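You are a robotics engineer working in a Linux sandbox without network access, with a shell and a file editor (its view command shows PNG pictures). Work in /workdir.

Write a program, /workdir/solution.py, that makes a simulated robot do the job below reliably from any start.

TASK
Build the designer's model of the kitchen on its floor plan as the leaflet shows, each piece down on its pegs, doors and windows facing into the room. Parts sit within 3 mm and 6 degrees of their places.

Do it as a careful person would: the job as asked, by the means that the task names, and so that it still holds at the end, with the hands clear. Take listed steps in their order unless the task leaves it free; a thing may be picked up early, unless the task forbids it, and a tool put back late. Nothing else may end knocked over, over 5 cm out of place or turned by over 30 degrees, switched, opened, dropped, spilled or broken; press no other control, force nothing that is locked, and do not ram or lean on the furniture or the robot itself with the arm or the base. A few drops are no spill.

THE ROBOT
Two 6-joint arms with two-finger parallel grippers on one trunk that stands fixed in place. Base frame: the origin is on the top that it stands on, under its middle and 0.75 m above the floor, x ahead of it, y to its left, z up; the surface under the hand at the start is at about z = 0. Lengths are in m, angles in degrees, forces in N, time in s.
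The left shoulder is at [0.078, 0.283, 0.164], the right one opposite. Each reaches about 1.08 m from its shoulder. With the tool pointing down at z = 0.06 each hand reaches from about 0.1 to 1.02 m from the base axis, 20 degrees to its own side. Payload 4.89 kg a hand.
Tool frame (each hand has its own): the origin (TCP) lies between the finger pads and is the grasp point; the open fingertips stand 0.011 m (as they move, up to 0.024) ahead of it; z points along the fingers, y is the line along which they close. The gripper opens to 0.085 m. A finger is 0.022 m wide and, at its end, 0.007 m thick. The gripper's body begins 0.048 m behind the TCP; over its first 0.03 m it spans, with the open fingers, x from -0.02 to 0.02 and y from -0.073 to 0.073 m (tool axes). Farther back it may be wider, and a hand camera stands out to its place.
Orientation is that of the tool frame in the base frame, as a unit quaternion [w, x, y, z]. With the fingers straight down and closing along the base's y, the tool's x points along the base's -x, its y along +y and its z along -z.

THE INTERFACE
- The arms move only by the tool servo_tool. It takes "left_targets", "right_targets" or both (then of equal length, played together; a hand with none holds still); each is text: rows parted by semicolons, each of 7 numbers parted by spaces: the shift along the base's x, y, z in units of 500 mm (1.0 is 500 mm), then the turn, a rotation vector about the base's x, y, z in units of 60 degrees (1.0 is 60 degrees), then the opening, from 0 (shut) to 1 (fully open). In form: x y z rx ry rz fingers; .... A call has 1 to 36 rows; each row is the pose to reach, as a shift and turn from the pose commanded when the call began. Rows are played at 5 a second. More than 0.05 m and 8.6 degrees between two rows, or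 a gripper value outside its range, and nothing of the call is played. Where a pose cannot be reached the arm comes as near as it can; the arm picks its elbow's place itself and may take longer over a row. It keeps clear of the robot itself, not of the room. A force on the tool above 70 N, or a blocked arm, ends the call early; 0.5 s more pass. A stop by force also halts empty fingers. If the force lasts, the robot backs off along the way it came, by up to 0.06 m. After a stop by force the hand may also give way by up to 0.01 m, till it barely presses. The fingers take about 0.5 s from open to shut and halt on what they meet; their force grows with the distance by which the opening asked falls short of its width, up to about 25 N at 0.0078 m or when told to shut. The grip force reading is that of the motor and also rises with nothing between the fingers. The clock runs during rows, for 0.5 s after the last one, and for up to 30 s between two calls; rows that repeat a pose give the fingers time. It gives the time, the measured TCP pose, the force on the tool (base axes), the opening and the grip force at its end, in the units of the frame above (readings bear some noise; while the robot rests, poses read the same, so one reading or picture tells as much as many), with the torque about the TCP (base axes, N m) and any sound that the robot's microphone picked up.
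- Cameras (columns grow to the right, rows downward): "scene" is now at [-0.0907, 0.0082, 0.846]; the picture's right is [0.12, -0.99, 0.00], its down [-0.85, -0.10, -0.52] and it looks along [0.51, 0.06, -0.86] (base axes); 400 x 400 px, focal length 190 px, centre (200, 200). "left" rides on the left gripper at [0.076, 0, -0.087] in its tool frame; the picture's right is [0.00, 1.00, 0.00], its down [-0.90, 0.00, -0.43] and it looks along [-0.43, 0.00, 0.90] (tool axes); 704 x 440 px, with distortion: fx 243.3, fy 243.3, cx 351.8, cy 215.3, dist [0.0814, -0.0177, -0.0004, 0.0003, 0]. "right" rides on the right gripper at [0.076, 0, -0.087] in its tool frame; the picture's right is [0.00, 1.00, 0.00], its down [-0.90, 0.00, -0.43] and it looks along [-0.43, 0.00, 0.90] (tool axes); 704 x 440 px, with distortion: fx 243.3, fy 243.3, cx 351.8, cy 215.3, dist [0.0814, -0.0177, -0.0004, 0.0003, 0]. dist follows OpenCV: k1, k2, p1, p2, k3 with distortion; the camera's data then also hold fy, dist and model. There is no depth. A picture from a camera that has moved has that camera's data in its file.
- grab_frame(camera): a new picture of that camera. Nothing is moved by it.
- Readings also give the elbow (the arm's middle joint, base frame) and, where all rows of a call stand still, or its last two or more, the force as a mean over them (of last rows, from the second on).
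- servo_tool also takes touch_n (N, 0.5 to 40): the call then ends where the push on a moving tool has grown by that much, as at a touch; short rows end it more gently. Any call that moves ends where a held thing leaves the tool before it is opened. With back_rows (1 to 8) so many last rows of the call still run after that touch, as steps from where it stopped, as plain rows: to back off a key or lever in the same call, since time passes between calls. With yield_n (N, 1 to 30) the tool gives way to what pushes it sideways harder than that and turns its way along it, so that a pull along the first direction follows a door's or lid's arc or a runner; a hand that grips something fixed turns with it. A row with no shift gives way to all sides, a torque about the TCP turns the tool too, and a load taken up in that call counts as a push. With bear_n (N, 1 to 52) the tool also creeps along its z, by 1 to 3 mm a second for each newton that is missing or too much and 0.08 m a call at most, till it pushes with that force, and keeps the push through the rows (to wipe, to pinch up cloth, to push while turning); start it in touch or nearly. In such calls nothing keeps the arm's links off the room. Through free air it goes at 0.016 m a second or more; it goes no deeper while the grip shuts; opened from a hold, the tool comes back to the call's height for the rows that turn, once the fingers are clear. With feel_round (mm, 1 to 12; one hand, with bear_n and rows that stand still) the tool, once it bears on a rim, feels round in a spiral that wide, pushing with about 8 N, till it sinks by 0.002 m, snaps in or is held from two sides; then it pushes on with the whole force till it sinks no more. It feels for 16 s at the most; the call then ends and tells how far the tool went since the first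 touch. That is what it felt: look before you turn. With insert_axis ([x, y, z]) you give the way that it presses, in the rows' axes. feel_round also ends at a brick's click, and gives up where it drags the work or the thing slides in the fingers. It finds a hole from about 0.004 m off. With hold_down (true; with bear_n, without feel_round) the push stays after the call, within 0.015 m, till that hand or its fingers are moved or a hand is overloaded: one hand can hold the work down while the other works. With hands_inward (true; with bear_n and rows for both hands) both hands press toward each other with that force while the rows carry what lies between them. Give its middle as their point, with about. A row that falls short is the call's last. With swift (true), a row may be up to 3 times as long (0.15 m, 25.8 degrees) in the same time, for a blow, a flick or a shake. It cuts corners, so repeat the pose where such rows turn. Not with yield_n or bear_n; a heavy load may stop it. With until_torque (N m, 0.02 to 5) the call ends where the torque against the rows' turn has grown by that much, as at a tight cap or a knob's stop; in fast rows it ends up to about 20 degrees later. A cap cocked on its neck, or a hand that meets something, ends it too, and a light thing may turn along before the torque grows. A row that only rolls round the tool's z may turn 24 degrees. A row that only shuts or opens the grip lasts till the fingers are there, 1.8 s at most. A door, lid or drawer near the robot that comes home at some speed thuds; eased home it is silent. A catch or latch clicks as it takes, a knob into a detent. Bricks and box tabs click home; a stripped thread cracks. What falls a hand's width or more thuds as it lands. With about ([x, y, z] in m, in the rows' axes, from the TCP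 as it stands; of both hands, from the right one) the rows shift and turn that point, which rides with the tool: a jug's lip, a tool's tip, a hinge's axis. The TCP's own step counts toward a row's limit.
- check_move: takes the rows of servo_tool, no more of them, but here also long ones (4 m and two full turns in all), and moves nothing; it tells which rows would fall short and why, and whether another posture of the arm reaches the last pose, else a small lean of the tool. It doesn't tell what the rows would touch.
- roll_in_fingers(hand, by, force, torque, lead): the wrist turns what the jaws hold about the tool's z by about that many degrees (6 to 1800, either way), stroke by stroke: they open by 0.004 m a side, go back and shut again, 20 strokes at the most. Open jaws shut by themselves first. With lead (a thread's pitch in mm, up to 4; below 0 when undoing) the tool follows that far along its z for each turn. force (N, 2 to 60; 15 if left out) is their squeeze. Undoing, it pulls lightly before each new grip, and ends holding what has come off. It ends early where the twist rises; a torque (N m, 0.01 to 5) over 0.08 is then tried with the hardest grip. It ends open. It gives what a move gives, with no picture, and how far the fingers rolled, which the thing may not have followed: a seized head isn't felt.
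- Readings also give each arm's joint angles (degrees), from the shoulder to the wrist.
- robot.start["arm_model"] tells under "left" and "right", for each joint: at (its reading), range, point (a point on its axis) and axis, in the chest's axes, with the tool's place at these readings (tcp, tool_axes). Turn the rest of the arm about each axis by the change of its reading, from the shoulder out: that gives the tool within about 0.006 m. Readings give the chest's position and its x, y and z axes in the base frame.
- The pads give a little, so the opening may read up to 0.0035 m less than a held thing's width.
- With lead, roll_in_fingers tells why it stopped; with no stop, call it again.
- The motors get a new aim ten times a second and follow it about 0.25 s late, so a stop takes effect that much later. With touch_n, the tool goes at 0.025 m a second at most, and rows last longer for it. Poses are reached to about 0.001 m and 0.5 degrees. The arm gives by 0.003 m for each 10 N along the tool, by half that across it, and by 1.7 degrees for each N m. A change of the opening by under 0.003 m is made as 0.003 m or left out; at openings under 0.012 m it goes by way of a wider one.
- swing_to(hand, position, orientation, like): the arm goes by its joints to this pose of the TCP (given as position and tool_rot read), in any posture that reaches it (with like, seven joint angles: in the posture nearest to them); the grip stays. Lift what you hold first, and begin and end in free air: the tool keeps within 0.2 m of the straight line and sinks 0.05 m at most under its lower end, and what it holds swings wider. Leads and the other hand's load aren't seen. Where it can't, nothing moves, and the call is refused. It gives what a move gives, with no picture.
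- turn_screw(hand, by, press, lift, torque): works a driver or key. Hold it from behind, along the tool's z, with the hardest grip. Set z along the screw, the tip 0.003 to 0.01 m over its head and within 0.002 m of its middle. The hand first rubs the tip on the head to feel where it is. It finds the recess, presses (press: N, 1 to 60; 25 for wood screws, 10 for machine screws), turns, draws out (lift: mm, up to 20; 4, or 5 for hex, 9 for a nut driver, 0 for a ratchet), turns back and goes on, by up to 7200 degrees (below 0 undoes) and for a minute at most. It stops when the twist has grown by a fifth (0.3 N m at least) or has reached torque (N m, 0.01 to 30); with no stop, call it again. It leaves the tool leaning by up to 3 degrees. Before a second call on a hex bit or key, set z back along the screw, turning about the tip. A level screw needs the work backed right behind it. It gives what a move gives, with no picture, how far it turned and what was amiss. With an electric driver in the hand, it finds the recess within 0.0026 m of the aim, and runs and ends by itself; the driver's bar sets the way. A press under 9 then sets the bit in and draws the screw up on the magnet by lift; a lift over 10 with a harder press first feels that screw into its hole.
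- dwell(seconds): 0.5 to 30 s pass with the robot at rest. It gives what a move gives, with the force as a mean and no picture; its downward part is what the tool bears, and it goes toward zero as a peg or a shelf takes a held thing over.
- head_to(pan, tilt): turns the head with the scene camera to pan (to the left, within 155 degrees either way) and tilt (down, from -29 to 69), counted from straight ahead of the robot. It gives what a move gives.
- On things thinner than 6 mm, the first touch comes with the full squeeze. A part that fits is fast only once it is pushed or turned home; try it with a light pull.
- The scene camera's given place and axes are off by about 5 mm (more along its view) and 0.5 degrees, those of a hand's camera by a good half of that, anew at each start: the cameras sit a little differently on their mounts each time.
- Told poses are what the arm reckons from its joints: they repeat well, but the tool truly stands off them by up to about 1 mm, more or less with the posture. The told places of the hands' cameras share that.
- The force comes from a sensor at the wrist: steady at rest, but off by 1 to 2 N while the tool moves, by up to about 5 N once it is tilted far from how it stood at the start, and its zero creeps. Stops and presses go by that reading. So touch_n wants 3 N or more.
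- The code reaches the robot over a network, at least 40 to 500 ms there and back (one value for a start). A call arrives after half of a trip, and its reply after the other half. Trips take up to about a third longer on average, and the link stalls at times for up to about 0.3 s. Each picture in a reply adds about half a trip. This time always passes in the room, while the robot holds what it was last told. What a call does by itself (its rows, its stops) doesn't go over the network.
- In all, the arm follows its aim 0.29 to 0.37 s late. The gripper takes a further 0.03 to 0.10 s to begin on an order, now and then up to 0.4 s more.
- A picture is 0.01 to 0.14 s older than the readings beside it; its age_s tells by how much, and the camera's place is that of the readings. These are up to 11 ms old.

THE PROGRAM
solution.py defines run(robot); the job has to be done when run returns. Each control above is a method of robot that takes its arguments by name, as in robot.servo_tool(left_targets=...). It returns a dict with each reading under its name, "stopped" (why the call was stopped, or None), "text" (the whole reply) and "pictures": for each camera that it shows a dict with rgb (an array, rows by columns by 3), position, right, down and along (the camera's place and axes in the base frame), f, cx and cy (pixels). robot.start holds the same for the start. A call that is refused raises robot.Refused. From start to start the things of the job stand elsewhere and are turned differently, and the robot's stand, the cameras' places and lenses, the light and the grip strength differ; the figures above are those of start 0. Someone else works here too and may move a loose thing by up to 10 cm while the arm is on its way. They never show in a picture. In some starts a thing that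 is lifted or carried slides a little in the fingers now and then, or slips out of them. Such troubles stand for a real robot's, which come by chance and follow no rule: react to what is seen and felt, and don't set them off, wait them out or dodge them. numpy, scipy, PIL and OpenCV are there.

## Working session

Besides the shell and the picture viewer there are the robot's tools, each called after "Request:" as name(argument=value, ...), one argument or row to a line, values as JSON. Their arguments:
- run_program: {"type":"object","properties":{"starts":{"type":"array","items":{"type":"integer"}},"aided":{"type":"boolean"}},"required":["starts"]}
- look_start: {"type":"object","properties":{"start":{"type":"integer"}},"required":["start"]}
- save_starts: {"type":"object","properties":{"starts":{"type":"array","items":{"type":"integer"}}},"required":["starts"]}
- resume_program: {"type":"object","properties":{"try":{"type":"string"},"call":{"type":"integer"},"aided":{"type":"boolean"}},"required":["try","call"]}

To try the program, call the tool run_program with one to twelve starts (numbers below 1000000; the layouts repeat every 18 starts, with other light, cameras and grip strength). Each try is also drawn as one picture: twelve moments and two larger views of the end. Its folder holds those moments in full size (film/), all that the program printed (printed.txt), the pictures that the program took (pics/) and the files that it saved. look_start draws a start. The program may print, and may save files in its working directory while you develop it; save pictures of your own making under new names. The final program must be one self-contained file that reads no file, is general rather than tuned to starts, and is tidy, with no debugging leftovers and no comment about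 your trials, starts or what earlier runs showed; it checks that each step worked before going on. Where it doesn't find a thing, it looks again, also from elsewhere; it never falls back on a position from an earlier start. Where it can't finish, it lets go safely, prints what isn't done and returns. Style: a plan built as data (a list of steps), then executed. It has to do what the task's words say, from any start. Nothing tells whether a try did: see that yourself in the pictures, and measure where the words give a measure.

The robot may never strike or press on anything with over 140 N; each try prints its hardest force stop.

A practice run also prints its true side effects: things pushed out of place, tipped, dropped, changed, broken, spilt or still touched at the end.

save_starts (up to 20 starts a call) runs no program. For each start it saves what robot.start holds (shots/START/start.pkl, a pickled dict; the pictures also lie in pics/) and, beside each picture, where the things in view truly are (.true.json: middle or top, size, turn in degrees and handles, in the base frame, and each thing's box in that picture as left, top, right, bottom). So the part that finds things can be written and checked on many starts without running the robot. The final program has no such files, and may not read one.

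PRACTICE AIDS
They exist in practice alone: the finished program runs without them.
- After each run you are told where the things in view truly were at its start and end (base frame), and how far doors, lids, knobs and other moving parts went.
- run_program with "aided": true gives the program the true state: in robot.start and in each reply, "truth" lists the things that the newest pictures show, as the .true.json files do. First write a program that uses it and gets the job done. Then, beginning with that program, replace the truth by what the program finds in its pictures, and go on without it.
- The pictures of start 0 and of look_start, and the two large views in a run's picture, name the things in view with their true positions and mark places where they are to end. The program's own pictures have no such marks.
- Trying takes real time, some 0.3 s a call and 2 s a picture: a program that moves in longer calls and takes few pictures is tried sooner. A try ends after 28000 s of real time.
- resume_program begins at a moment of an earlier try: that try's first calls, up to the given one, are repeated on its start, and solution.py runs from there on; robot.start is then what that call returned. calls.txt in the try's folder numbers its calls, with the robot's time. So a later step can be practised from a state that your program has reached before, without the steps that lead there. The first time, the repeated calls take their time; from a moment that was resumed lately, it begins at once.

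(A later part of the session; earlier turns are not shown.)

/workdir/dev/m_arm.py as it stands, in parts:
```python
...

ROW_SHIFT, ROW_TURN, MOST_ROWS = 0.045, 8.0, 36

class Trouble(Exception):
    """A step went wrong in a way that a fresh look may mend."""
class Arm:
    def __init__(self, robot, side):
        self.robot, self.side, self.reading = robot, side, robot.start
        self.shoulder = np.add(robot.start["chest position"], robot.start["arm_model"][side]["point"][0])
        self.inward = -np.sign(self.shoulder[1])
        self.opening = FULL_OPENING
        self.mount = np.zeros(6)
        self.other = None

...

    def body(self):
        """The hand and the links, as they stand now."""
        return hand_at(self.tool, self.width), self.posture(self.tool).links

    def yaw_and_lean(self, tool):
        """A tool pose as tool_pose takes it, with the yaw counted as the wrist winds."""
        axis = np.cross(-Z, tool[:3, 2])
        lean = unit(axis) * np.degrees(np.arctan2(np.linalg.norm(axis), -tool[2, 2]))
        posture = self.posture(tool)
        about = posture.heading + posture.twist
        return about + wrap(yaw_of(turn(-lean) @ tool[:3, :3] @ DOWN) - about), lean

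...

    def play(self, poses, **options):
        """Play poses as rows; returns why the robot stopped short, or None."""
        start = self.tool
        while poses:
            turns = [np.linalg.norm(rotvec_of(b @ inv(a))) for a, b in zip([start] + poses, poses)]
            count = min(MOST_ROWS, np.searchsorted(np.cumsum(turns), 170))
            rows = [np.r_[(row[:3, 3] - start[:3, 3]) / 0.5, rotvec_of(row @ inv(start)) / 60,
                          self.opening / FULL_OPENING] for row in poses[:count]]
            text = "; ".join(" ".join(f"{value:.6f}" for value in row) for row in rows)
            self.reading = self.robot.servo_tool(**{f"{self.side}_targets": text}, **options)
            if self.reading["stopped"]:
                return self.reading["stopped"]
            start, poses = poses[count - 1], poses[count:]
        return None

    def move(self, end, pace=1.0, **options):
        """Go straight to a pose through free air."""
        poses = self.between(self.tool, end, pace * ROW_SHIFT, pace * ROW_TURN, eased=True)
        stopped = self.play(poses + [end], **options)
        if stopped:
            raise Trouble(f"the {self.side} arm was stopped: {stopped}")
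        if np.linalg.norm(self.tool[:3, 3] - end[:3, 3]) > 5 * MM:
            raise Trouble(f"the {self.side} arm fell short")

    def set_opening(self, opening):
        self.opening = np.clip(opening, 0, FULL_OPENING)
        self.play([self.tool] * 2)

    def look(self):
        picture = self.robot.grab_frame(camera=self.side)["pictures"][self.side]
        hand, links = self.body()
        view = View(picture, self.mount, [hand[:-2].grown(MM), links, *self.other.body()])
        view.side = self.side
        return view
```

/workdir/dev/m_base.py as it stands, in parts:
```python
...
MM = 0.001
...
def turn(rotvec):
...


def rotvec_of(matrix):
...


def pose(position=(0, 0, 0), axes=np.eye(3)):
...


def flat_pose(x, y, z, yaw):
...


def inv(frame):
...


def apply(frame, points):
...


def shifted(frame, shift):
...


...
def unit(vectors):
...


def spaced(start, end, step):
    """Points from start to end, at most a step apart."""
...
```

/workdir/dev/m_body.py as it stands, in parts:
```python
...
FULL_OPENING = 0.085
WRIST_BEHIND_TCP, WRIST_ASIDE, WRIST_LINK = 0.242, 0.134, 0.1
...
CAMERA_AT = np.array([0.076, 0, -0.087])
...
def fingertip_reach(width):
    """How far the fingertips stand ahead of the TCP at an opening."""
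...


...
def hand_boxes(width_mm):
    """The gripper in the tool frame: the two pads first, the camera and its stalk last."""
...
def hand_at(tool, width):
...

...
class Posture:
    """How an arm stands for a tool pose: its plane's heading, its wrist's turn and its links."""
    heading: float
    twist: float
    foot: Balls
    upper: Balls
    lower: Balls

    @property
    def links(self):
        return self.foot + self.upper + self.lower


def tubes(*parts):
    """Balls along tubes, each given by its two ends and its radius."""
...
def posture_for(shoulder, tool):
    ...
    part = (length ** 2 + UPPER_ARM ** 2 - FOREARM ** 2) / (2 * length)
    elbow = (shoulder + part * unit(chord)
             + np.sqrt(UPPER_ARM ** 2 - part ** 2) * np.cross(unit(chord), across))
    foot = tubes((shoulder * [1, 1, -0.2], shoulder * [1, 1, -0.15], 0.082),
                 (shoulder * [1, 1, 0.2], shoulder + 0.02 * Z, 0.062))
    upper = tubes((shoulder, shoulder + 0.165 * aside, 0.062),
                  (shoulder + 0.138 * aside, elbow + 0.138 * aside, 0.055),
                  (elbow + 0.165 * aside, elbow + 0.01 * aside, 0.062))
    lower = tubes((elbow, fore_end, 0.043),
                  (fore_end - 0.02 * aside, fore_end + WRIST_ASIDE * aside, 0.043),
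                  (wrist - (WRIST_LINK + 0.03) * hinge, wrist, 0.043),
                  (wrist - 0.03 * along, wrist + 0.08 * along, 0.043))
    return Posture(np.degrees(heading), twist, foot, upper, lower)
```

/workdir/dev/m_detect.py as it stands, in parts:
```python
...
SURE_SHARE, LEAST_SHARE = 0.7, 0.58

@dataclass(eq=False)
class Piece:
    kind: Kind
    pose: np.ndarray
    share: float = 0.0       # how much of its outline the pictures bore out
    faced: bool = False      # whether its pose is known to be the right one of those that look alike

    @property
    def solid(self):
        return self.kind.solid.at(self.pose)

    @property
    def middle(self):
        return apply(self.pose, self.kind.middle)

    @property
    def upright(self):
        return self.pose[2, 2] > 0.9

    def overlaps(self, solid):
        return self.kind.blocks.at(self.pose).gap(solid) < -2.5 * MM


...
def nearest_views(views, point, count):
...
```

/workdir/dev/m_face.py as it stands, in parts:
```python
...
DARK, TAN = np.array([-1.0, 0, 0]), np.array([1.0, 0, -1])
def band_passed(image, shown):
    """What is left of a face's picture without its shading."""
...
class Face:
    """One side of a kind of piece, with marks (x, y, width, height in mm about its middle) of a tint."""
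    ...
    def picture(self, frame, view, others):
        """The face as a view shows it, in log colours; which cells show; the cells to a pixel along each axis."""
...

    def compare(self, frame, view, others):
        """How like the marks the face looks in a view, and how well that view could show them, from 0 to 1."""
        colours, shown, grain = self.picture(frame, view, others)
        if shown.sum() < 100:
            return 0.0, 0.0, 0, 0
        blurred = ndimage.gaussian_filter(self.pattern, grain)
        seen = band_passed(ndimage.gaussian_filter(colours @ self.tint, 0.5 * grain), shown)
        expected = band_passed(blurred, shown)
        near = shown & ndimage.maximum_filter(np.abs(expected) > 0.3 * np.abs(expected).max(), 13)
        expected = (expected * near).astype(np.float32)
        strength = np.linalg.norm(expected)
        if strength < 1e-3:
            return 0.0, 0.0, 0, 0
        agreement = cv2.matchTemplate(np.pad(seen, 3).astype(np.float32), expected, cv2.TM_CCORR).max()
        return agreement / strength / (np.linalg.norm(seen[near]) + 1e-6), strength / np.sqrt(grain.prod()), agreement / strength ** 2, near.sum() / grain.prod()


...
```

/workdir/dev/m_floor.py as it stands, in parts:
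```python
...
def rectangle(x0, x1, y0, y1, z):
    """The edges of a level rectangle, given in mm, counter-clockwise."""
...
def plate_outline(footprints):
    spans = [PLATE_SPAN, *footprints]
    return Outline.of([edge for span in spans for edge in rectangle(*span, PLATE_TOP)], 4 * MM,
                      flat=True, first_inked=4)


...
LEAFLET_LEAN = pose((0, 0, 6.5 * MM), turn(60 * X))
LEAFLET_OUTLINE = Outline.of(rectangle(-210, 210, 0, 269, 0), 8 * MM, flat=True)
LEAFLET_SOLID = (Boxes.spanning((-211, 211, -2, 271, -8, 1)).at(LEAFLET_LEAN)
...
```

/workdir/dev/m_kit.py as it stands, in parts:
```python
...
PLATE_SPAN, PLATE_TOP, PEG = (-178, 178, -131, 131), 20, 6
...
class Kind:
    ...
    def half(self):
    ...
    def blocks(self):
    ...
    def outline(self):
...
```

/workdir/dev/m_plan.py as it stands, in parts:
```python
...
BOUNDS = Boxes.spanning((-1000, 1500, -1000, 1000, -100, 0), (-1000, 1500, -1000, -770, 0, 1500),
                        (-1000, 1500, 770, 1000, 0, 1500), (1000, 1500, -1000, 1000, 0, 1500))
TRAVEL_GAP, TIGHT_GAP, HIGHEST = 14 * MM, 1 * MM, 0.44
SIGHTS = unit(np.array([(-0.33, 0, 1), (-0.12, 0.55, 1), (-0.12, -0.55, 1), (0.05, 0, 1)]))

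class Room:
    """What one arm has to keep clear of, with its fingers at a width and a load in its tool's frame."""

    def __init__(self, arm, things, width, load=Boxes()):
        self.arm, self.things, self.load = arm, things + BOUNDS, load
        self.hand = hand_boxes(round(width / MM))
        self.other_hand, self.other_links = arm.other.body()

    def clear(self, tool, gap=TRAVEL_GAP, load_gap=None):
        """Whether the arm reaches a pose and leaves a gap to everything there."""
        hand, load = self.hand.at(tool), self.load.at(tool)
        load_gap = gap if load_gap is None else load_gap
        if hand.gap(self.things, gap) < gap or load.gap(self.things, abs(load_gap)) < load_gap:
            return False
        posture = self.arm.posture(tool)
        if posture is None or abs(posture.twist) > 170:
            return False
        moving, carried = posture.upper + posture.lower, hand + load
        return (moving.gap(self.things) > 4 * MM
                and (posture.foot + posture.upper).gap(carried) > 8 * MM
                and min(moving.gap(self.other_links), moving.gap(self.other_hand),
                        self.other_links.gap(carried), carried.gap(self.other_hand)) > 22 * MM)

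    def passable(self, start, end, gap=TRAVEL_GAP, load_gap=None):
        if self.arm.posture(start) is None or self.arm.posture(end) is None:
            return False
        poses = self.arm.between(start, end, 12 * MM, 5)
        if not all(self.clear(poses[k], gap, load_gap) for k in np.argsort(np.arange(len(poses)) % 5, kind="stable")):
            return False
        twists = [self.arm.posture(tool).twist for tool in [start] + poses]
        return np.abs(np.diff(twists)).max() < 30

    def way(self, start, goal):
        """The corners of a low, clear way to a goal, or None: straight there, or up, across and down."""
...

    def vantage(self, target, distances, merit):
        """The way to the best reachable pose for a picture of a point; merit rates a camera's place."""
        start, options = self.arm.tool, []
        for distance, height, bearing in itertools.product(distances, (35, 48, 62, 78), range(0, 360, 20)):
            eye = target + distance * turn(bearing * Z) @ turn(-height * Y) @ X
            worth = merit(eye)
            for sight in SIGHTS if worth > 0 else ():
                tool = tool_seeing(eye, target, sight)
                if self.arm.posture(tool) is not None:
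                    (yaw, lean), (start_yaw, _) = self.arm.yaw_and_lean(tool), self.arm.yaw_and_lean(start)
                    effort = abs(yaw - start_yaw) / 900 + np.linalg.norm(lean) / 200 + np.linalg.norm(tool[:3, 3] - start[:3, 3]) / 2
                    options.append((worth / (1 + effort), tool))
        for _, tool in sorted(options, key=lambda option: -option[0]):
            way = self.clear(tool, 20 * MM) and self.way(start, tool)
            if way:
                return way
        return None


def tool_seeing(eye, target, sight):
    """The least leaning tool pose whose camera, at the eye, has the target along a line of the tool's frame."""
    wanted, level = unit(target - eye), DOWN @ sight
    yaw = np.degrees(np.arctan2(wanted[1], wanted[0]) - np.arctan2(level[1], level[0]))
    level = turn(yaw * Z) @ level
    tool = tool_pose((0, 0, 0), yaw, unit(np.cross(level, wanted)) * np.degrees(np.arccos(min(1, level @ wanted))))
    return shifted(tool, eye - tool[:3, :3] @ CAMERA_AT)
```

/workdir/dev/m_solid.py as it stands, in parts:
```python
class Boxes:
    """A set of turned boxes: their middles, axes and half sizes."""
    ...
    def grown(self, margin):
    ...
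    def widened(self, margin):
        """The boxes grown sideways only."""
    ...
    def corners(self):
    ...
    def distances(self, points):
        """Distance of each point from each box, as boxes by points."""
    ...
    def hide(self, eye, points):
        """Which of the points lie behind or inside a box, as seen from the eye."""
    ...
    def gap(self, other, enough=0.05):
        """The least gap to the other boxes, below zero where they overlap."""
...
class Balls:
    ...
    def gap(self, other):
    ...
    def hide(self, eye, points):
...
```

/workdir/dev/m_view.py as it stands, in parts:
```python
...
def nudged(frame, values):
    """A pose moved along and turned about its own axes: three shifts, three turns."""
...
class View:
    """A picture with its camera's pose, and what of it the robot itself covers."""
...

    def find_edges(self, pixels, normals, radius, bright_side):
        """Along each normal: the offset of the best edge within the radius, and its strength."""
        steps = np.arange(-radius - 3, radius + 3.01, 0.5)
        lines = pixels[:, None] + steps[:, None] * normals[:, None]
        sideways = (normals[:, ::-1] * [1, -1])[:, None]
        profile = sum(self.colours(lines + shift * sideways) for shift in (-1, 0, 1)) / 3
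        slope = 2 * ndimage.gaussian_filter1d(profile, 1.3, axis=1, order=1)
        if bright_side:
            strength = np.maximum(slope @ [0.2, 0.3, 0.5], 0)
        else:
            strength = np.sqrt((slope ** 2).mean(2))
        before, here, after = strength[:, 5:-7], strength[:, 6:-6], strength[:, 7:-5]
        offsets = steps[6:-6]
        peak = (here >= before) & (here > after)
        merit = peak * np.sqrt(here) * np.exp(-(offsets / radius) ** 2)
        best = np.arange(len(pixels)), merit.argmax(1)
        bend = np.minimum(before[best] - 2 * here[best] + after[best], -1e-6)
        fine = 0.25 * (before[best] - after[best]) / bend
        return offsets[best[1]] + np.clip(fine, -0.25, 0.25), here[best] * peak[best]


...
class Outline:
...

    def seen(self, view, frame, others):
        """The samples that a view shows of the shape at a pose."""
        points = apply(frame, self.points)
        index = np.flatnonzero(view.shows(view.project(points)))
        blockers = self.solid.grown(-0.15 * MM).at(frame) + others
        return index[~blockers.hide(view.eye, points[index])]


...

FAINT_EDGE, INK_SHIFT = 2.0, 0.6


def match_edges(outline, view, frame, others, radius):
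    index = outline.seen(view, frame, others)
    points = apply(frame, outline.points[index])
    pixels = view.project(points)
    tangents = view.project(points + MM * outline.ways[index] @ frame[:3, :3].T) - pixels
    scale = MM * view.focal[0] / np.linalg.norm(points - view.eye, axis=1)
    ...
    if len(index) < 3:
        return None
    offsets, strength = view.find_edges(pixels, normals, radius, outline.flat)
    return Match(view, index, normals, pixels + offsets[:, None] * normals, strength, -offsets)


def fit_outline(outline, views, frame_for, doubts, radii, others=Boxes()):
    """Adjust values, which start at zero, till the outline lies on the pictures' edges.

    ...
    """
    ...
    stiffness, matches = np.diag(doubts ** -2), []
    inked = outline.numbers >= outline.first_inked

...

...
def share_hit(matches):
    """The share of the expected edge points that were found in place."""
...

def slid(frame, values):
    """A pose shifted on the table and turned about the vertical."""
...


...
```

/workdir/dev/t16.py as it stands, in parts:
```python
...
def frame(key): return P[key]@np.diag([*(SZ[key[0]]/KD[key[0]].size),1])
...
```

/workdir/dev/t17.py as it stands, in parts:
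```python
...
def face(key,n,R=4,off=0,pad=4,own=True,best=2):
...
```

View /tmp/a.png

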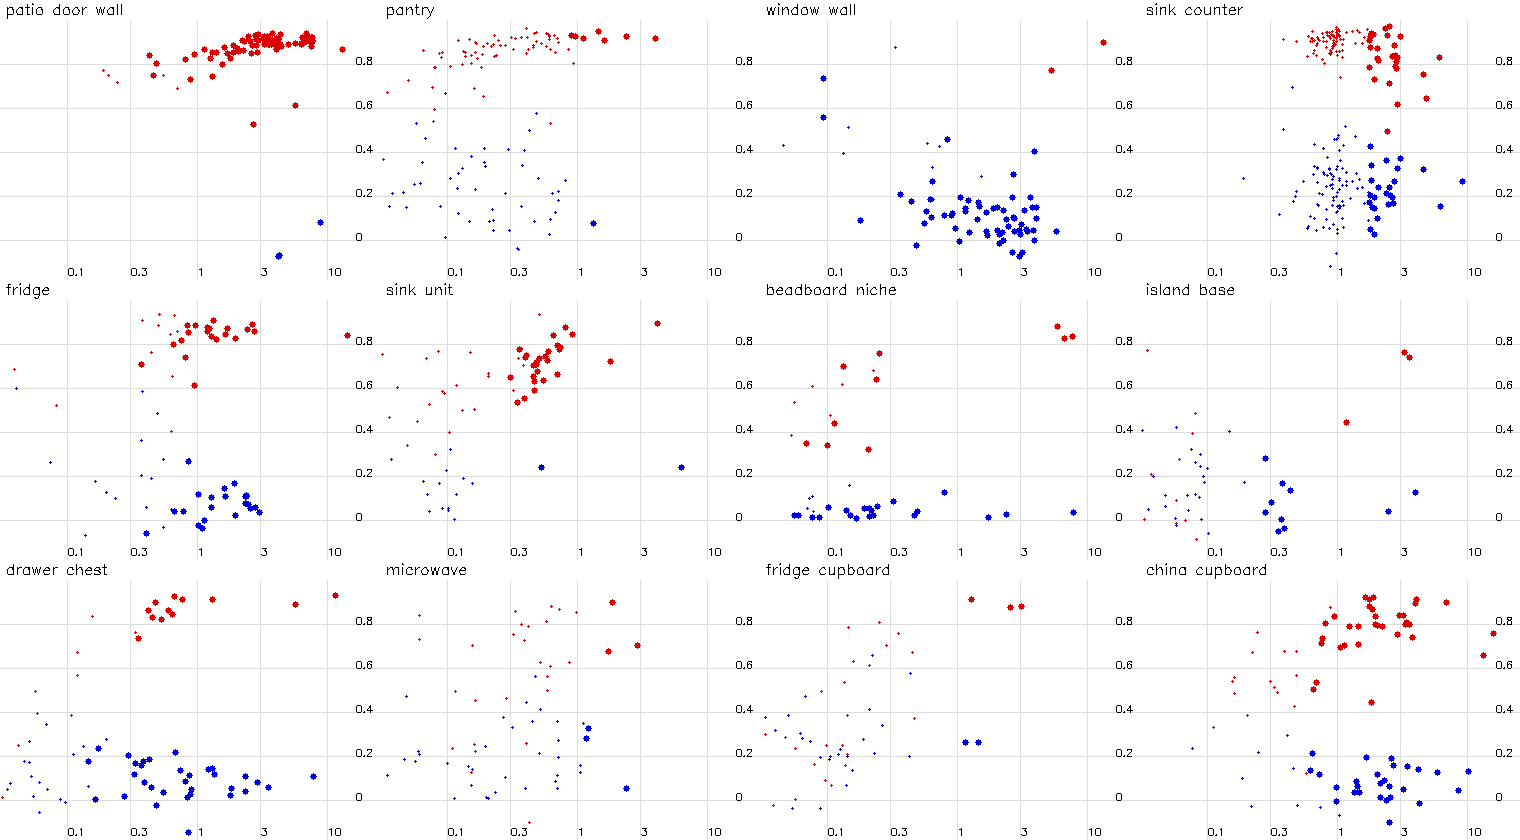

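```bash
cd /workdir && python - <<'E'
import re
def sub(p,a,b,cnt=1):
    s=open(p).read(); assert a in s,(p,a); open(p,'w').write(s.replace(a,b) if cnt==0 else s.replace(a,b,cnt))
def between(p,a,b,new):
    s=open(p).read(); i=s.index(a); j=s.index(b,i) if b else len(s); open(p,'w').write(s[:i]+new+s[j:])

# ---- view: per-sample edge types, outlines that can be joined
p='dev/m_view.py'
sub(p,'''        if bright_side:
            strength = np.maximum(slope @ [0.2, 0.3, 0.5], 0)
        else:
            strength = np.sqrt((slope ** 2).mean(2))
''','''        strength = np.where(rising[:, None], np.maximum(slope @ [0.2, 0.3, 0.5], 0), np.sqrt((slope ** 2).mean(2)))
''')
sub(p,'def find_edges(self, pixels, normals, radius, bright_side):','def find_edges(self, pixels, normals, radius, rising):')
between(p,'@dataclass\nclass Outline','    def seen(','''# Sorts of edges: a body's; the rim of a bright, flat area; an inked line round such an area.  The last
# two run counter-clockwise, and a blurred picture shows an inked line a little to its bright side.
BODY, RIM, INK = range(3)
FAINT_EDGE, INK_SHIFT = 2.0, 0.6


@dataclass
class Outline:
    """Sample points on a shape's edges, with each edge's direction and sort, and the shape's solid."""
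    points: np.ndarray
    ways: np.ndarray
    sorts: np.ndarray
    solid: Boxes = field(default_factory=Boxes)

    @classmethod
    def of(cls, edges, step, sort):
        points, ways = [], []
        for start, end in np.asarray(edges, float):
            length = np.linalg.norm(end - start)
            inset = min(1.5 * MM, 0.3 * length) * unit(end - start)
            samples = spaced(start + inset, end - inset, min(step, max(length / 6, 2 * MM)))
            points += list(samples)
            ways += [unit(end - start)] * len(samples)
        return cls(np.array(points), np.array(ways), np.full(len(points), sort))

    @classmethod
    def of_blocks(cls, blocks, solid):
        """The outer edges of blocks that may adjoin each other."""
        edges = [(corners[i], corners[i | bit]) for corners in blocks.corners()
                 for bit in (4, 2, 1) for i in range(8) if not i & bit]
        whole = cls.of(edges, 3 * MM, BODY)
        first, second = np.roll(whole.ways, 1, axis=1), np.roll(whole.ways, 2, axis=1)
        filled = sum((solid.distances(whole.points + 0.6 * MM * (a * first + b * second)) == 0).any(0)
                     for a in (-1, 1) for b in (-1, 1))
        return cls(whole.points[filled == 1], whole.ways[filled == 1], whole.sorts[filled == 1], solid)

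    @classmethod
    def of_drum(cls, radius, height):
        """The two rims of an upright cylinder."""
        spokes = np.array([turn(angle * Z) @ X for angle in range(0, 360, 12)])
        core = Boxes([height / 2 * Z] * 6, [turn(angle * Z) for angle in range(0, 90, 15)],
                     [(0.7 * radius, 0.7 * radius, height / 2)] * 6)
        return cls(np.vstack([radius * spokes, radius * spokes + height * Z]), np.tile(np.cross(Z, spokes), (2, 1)),
                   np.full(2 * len(spokes), BODY), core)

    def __add__(self, other):
        return Outline(np.vstack([self.points, other.points]), np.vstack([self.ways, other.ways]),
                       np.r_[self.sorts, other.sorts], self.solid + other.solid)

    def at(self, frame):
        return Outline(apply(frame, self.points), self.ways @ frame[:3, :3].T, self.sorts, self.solid.at(frame))

    def only(self, chosen):
        return Outline(self.points[chosen], self.ways[chosen], self.sorts[chosen], self.solid)

''')
sub(p,'''FAINT_EDGE, INK_SHIFT = 2.0, 0.6


def match_edges''','def match_edges')
sub(p,'radius, outline.flat)','radius, outline.sorts[index] != BODY)')
sub(p,'inked = outline.numbers >= outline.first_inked','inked = outline.sorts == INK')
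p='dev/m_floor.py'
sub(p,'''    spans = [PLATE_SPAN, *footprints]
    return Outline.of([edge for span in spans for edge in rectangle(*span, PLATE_TOP)], 4 * MM,
                      flat=True, first_inked=4)
''','''    inked = [edge for span in footprints for edge in rectangle(*span, PLATE_TOP)]
    return Outline.of(rectangle(*PLATE_SPAN, PLATE_TOP), 4 * MM, RIM) + Outline.of(inked, 4 * MM, INK)
''')
sub(p,'8 * MM, flat=True)','8 * MM, RIM)')

# ---- faces
p='dev/m_face.py'
between(p,'    def compare(',None,'''    def evidence(self, frame, view, others):
        """Above zero if the view shows the marks on the face, below if it shows that they aren't there."""
        colours, shown, grain = self.picture(frame, view, others)
        if shown.sum() < 100:
            return 0.0
        seen = band_passed(ndimage.gaussian_filter(colours @ self.tint, 0.5 * grain), shown)
        expected = band_passed(ndimage.gaussian_filter(self.pattern, grain), shown)
        near = shown & ndimage.maximum_filter(np.abs(expected) > 0.3 * np.abs(expected).max(), 13)
        expected = (expected * near).astype(np.float32)
        agreement = cv2.matchTemplate(np.pad(seen, 3).astype(np.float32), expected, cv2.TM_CCORR).max()
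        likeness = agreement / (np.linalg.norm(expected) * np.linalg.norm(seen[near]) + 1e-6)
        clearness = np.clip(np.linalg.norm(expected) / np.sqrt(grain.prod()) - 0.2, 0, 1.5)
        return (likeness - 0.47) * clearness * min(1, near.sum() / grain.prod() / 150)


@functools.lru_cache(maxsize=None)
def marked_faces(kind):
    """A kind's underside with its holes, its top if it has pegs, and its front if it has one."""
    faces = [Face(kind, -Z, [(-x, y, 4.5, 4.5) for x, y in kind.holes])]
    if kind.pegs:
        faces.append(Face(kind, Z, [(x, y, 4, 4) for x, y in kind.pegs], TAN, PEG * MM / 2))
    if kind.front:
        faces.append(Face(kind, kind.front, [(x, y - kind.size[2] / 2, *size) for x, y, *size in kind.marks]))
    return faces


def lookalikes(piece):
    """The poses that a piece may have, given only the room that it takes."""
    kind = piece.kind
    turns = [np.eye(3)] if len(kind.free_turns) > 1 else [np.eye(3), turn(180 * Z)]
    if piece.tumbled:
        turns += [turn(180 * X) @ first for first in turns]
    return [piece.pose @ pose(kind.middle, axes) @ pose(-kind.middle) for axes in turns]


def telling_faces(piece):
    return marked_faces(piece.kind)[0 if piece.tumbled else -1:]


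def face_piece(piece, views, others):
    """Give a piece the likeliest of its lookalike poses, and note whether the views leave a doubt."""
    kind, poses = piece.kind, lookalikes(piece)
    scores = np.zeros(len(poses))
    for view in nearest_views(views, piece.middle, 8) if len(poses) > 1 else ():
        fits = [fit_pose(kind.outline, [view], frame, (MM, MM, MM, 0.1, 0.1, 0.5), (2, 1.5), others) for frame in poses]
        if max(fit.share for fit in fits) > LEAST_SHARE:
            scores += [sum(face.evidence(fit.pose, view, others) for face in telling_faces(piece))
                       + 2 * fit.share * (kind.lopsided and bool(kind.parts)) for fit in fits]
    piece.pose = poses[scores.argmax()]
    piece.faced = len(poses) == 1 or np.diff(np.sort(scores))[-1] > 0.4
    piece.scores = scores
''')
p='dev/m_view.py'
sub(p,'''def slid(frame, values):''','''@dataclass
class Fit:
    """A fitted pose, the covariance of its six values, the share of edge points hit and their number."""
    pose: np.ndarray
    covariance: np.ndarray
    share: float
    count: int


def fit_pose(outline, views, guess, doubts, radii, others=Boxes(), about=(0, 0, 0)):
    """Fit a shape's whole pose; the doubts are along and about its own axes, at a point of it."""
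    def frame_for(values, _=None):
        return nudged(guess @ pose(about), values) @ pose(np.negative(about))

    values, covariance, matches = fit_outline(outline, views, frame_for, doubts, radii, others)
    return Fit(frame_for(values), covariance, share_hit(matches), sum(len(m.index) for m in matches))


def slid(frame, values):''')
p='dev/m_detect.py'
sub(p,'''    faced: bool = False ''','''    tumbled: bool = False    # whether it may have any side up
    faced: bool = False ''')

# ---- arm
p='dev/m_arm.py'
sub(p,'''        self.opening = FULL_OPENING
''','''        self.aim, self.opening = self.tool, FULL_OPENING
''')
between(p,'    def body(self)','    def yaw_and_lean','''    def body(self, tool=None):
        """The hand and the links at a tool pose, or as they stand now."""
        tool = self.tool if tool is None else tool
        return hand_at(tool, self.width), self.posture(tool).links

''')
between(p,'    def play(','    def look(','''    def play(self, poses, **options):
        """Play poses as rows; returns why the robot stopped short, or None."""
        while poses:
            turns = [np.linalg.norm(rotvec_of(b @ inv(a))) for a, b in zip([self.aim] + poses, poses)]
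            count = min(MOST_ROWS, np.searchsorted(np.cumsum(turns), 170))
            rows = [np.r_[(row[:3, 3] - self.aim[:3, 3]) / 0.5, rotvec_of(row @ inv(self.aim)) / 60,
                          self.opening / FULL_OPENING] for row in poses[:count]]
            text = "; ".join(" ".join(f"{value:.6f}" for value in row) for row in rows)
            self.reading = self.robot.servo_tool(**{f"{self.side}_targets": text}, **options)
            if self.reading["stopped"]:
                self.aim = self.tool
                return self.reading["stopped"]
            self.aim, poses = poses[count - 1], poses[count:]
        return None

    def move(self, end, pace=1.0, **options):
        """Go straight to a pose through free air.

        The rows count from the commanded pose, which is never told: aim follows it, and is drawn
        toward the readings so that their steady offset drops out but not their scatter.
        """
        for _ in range(2):
            stopped = self.play(self.between(self.aim, end, pace * ROW_SHIFT, pace * ROW_TURN) + [end], **options)
            if stopped:
                raise Trouble(f"the {self.side} arm was {stopped}")
            miss = inv(end) @ self.tool
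            if np.linalg.norm(miss[:3, 3]) < 2 * MM and np.linalg.norm(rotvec_of(miss)) < 1:
                self.aim = nudged(end, 0.35 * np.r_[miss[:3, 3], rotvec_of(miss)])
                return
            self.aim = self.tool
        raise Trouble(f"the {self.side} arm fell short")

    def creep(self, end, speed):
        """Go straight to a pose at a speed in m/s, and stop at a touch."""
        self.move(end, speed / ROWS_A_SECOND / ROW_SHIFT, touch_n=TOUCH)

    def set_opening(self, opening):
        self.opening = np.clip(opening, 0, FULL_OPENING)
        self.play([self.aim] * 2)

''')
sub(p,'ROW_SHIFT, ROW_TURN, MOST_ROWS = 0.045, 8.0, 36','ROW_SHIFT, ROW_TURN, MOST_ROWS, ROWS_A_SECOND = 0.045, 8.0, 36, 5\nTOUCH = 5.0')
sub(p,'''            stopped = self.play(self.between(self.aim, end, pace * ROW_SHIFT, pace * ROW_TURN) + [end], **options)
''','''            poses = self.between(self.aim, end, pace * ROW_SHIFT, pace * ROW_TURN, eased=True)
            stopped = self.play(poses + [end], **options)
''')
sub(p,'''        view = View(picture, self.mount, [hand[:-2].grown(MM), links, *self.other.body()])
        view.side = self.side
        return view''','''        return View(picture, self.mount, [hand[:-2].grown(MM), links, *self.other.body()])''')

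# ---- room
p='dev/m_plan.py'
between(p,'class Room','    def passable','''class Room:
    """What one arm has to keep clear of, with its fingers at a width and a load in its tool's frame."""

    def __init__(self, arm, things, width, load=Boxes(), other_tool=None):
        self.arm, self.things, self.load = arm, things + BOUNDS, load
        self.hand = hand_boxes(round(width / MM))
        self.other_hand, self.other_links = arm.other.body(other_tool)

    def reaches(self, tool):
        """Whether the arm reaches a pose without its links coming near anything, itself included."""
        posture = self.arm.posture(tool)
        if posture is None or abs(posture.twist) > 170:
            return False
        moving, inner = posture.upper + posture.fore + posture.wrist, posture.foot + posture.upper
        carried = (self.hand + self.load).at(tool)
        return (inner.gap(posture.wrist) > 30 * MM and moving.gap(self.things) > 4 * MM
                and min(inner.gap(carried), moving.gap(self.other_links), moving.gap(self.other_hand),
                        self.other_links.gap(carried), carried.gap(self.other_hand)) > 22 * MM)

    def clear(self, tool, gap=TRAVEL_GAP, load_gap=None):
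        """Whether the arm reaches a pose and its hand and load leave a gap to everything there."""
        load_gap = gap if load_gap is None else load_gap
        return (self.hand.at(tool).gap(self.things, gap) >= gap
                and self.load.at(tool).gap(self.things, abs(load_gap)) >= load_gap and self.reaches(tool))

''')
between(p,'    def vantage','def tool_seeing','''    def vantages(self, points, normals, blockers, distances, earlier=()):
        """Clear tool poses for a picture of points that face along normals, the best first.

        Places near the eyes of earlier pictures count for less.
        """
        target, start, options = points.mean(0), self.arm.aim, []
        start_yaw, _ = self.arm.yaw_and_lean(start)
        for distance, height, bearing in itertools.product(distances, (35, 48, 62, 78), range(0, 360, 20)):
            eye = target + distance * turn(bearing * Z) @ turn(-height * Y) @ X
            rays = points - eye
            worth = np.maximum(-(rays * normals).sum(1), 0) / np.linalg.norm(rays, axis=1) ** 3 * ~blockers.hide(eye, points)
            for former in earlier:
                worth *= np.clip(np.linalg.norm(unit(eye - target) - unit(former - target)), 0.05, 1)
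            for sight in SIGHTS if worth.any() else ():
                tool = tool_seeing(eye, target, sight)
                if self.arm.posture(tool) is not None:
                    x, y, z = (rays @ tool[:3, :3]).T
                    framed = (np.abs(y) < 1.2 * z) & (-0.75 * z < x) & (x < 0.27 * z)
                    yaw, lean = self.arm.yaw_and_lean(tool)
                    effort = abs(yaw - start_yaw) / 900 + np.linalg.norm(lean) / 200 + np.linalg.norm(tool[:3, 3] - start[:3, 3]) / 2
                    options.append((worth @ framed / (1 + effort), tool))
        return ((merit, tool) for merit, tool in sorted(options, key=lambda option: -option[0])
                if merit > 0 and self.clear(tool, 20 * MM))


''')
p='dev/m_body.py'
sub(p,'''    lower: Balls
''','''    fore: Balls
    wrist: Balls
''')
sub(p,'self.foot + self.upper + self.lower','self.foot + self.upper + self.fore + self.wrist')
between(p,'    lower = tubes(',None,'''    fore_part = elbow + 0.64 * (fore_end - elbow)
    outer = tubes((fore_part, fore_end, 0.043),
                  (fore_end - 0.02 * aside, fore_end + WRIST_ASIDE * aside, 0.043),
                  (wrist - (WRIST_LINK + 0.03) * hinge, wrist, 0.043),
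                  (wrist - 0.03 * along, wrist + 0.08 * along, 0.043))
    return Posture(np.degrees(heading), twist, foot, upper, tubes((elbow, fore_part, 0.043)), outer)
''')
E
cat > dev/m_grip.py <<'E'


# ----------------------------------------------------------------------------
# Grips
# ----------------------------------------------------------------------------

WIDEST_GRIP = 0.0795
DEPTHS = np.array([5, 6.5, 8, 10, 12.5, 15, 18, 21, 25, 30]) * MM
PAD = np.array([(x, 0, -back) for x in (-9.6, -4.8, 0, 4.8, 9.6) for back in range(1, 37, 2)]) * MM
# How far the open pads stand off the piece, how far the fingers keep from other things, and the cost of that.
SPACINGS = ((8 * MM, 6 * MM, 0.0), (5 * MM, 4 * MM, 0.15), (3 * MM, 2.5 * MM, 0.4))
LEAST_GAP, MOST_LEAN = 1.5 * MM, 61


@dataclass(eq=False)
class Grip:
    """A way to hold a piece, in the piece's frame."""
    tool: np.ndarray
    width: float
    contact: np.ndarray      # the middle of the area that the pads touch
    spread: float            # that area's mean radius

    def merit(self, kind, frames):
        """How good the grip is for a piece that is taken and put down in these poses."""
        leans = np.degrees(np.arccos(np.clip([-frame[2, :3] @ self.tool[:3, 2] for frame in frames], -1, 1)))
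        lever = max(np.linalg.norm(frame[:2, :3] @ (self.contact - kind.middle)) for frame in frames)
        strain = 8 * kind.half.prod() * lever / self.spread / 0.003
        merit = min(self.spread, 10 * MM) / (10 * MM) - strain - lever / 0.08 - ((leans / 30) ** 2).sum() / 8
        return merit if leans.max() < MOST_LEAN else -np.inf


@functools.lru_cache(maxsize=None)
def grips_for(kind, up):
    """The grips across a piece that rests with this axis of its own pointing up."""
    up, grips = np.array(up, float), []
    lows, highs = kind.blocks.middles - kind.blocks.halves, kind.blocks.middles + kind.blocks.halves
    for closing in (*np.eye(3), *-np.eye(3)):
        if closing @ up or 2 * abs(closing @ kind.half) > WIDEST_GRIP:
            continue
        side, axis = np.cross(closing, up), np.abs(closing).argmax()
        reach, height = abs(side @ kind.half), 2 * abs(up @ kind.half)
        offsets = [0] if kind.round and up[2] else np.arange(-(reach // 0.005), reach // 0.005 + 1) * 0.005
        for lean, offset, depth in itertools.product(range(-60, 61, 15), offsets, DEPTHS[DEPTHS < height]):
            along = turn(lean * closing) @ -up
            tips = pose(kind.middle + (height / 2 - depth) * up + offset * side,
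                        np.column_stack([np.cross(closing, along), closing, along]))
            points = apply(tips, PAD)
            over = np.delete((points[:, None] > lows) & (points[:, None] < highs), axis, axis=2).all(2)
            if not over.any():
                continue
            low, high = lows[over.any(0), axis].min(), highs[over.any(0), axis].max()
            touched = points[(over & (lows[:, axis] < low + MM)).any(1) & (over & (highs[:, axis] > high - MM)).any(1)]
            if len(touched) >= 10:
                tips[axis, 3] = (low + high) / 2
                grips.append(Grip(tips @ pose(-fingertip_reach(high - low) * Z), high - low, touched.mean(0),
                                  np.sqrt(touched.var(0).sum())))
    return grips


@dataclass(eq=False)
class Transfer:
    """How a piece gets from where it is to a goal: the arm, its grip and the openings before and after."""
    arm: Arm
    grip: Grip
    turn: np.ndarray         # which of the piece's equal poses the grip counts from
    goal: np.ndarray
    opening: float
    release: float


def hand_fits(tool, widths, things):
    """Whether the hand has room at a pose with its fingers at these widths, and on the way straight up."""
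    return (all(hand_at(tool, width).gap(things, LEAST_GAP) >= LEAST_GAP for width in widths)
            and all(hand_at(shifted(tool, rise * Z), max(widths)).gap(things, LEAST_GAP) >= LEAST_GAP
                    for rise in np.arange(0.015, 0.15, 0.015)))


def plan_transfer(piece, goals, arms, things, shunned=()):
    """The best way to move a piece to one of the goals, which differ only in place and yaw; or None."""
    kind, start = piece.kind, piece.pose
    up = np.round(start[2, :3] / np.abs(start[2, :3]).max() * 0.51)
    grips = [(grip.merit(kind, (start, goals[0])), grip) for grip in grips_for(kind, tuple(up))]
    turns = [flat_pose(0, 0, 0, yaw) for yaw in (range(0, 180, 30) if kind.round and up[2] else (0,))]
    around = {margin: things.widened(margin - LEAST_GAP) + BOUNDS for _, margin, _ in SPACINGS}
    options = [(merit - cost - 0.3 * (arm.shoulder[1] * piece.middle[1] < 0), grip, turned, arm, standoff, margin)
               for (merit, grip), turned, arm, (standoff, margin, cost) in itertools.product(grips, turns, arms, SPACINGS)
               if merit > -3 and (grip.width + 2 * standoff <= FULL_OPENING + MM)]

    @functools.lru_cache(maxsize=None)
    def holds(grip):
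        return hand_at(grip.tool, grip.width)[2:].gap(kind.solid, 2 * MM) >= 2 * MM

    def reaches(arm, grip, frame):
        load, tool = kind.solid.at(inv(grip.tool)), frame @ grip.tool
        return any(all(Room(arm, things, grip.width, load, park).reaches(shifted(tool, rise * Z)) for rise in (0, 0.05, 0.1))
                   for park in arm.other.parks)

    best = None
    for merit, grip, turned, arm, standoff, margin in sorted(options, key=lambda option: -option[0]):
        if best and merit < best[0]:
            break
        taken, opening = start @ turned, min(grip.width + 2 * standoff, FULL_OPENING)
        if any(arm is former and np.allclose(axes, (taken @ grip.tool)[:3, :3], atol=0.1) for former, axes in shunned):
            continue
        if not (hand_fits(taken @ grip.tool, (grip.width, opening), around[margin]) and holds(grip)
                and reaches(arm, grip, taken)):
            continue
        release = min(opening, grip.width + 8 * MM)
        for goal in goals:
            rated = merit - 0.1 * np.linalg.norm(apply(goal @ grip.tool, CAMERA_AT)[:2] - piece_focus(goals))
            if (not best or rated > best[0]) and hand_fits(goal @ grip.tool, (grip.width, release), around[SPACINGS[-1][1]]) \
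                    and reaches(arm, grip, goal):
                best = rated, Transfer(arm, grip, turned, goal, opening, release)
    return best and best[1]
E
echo
```

```text
(no output)
```

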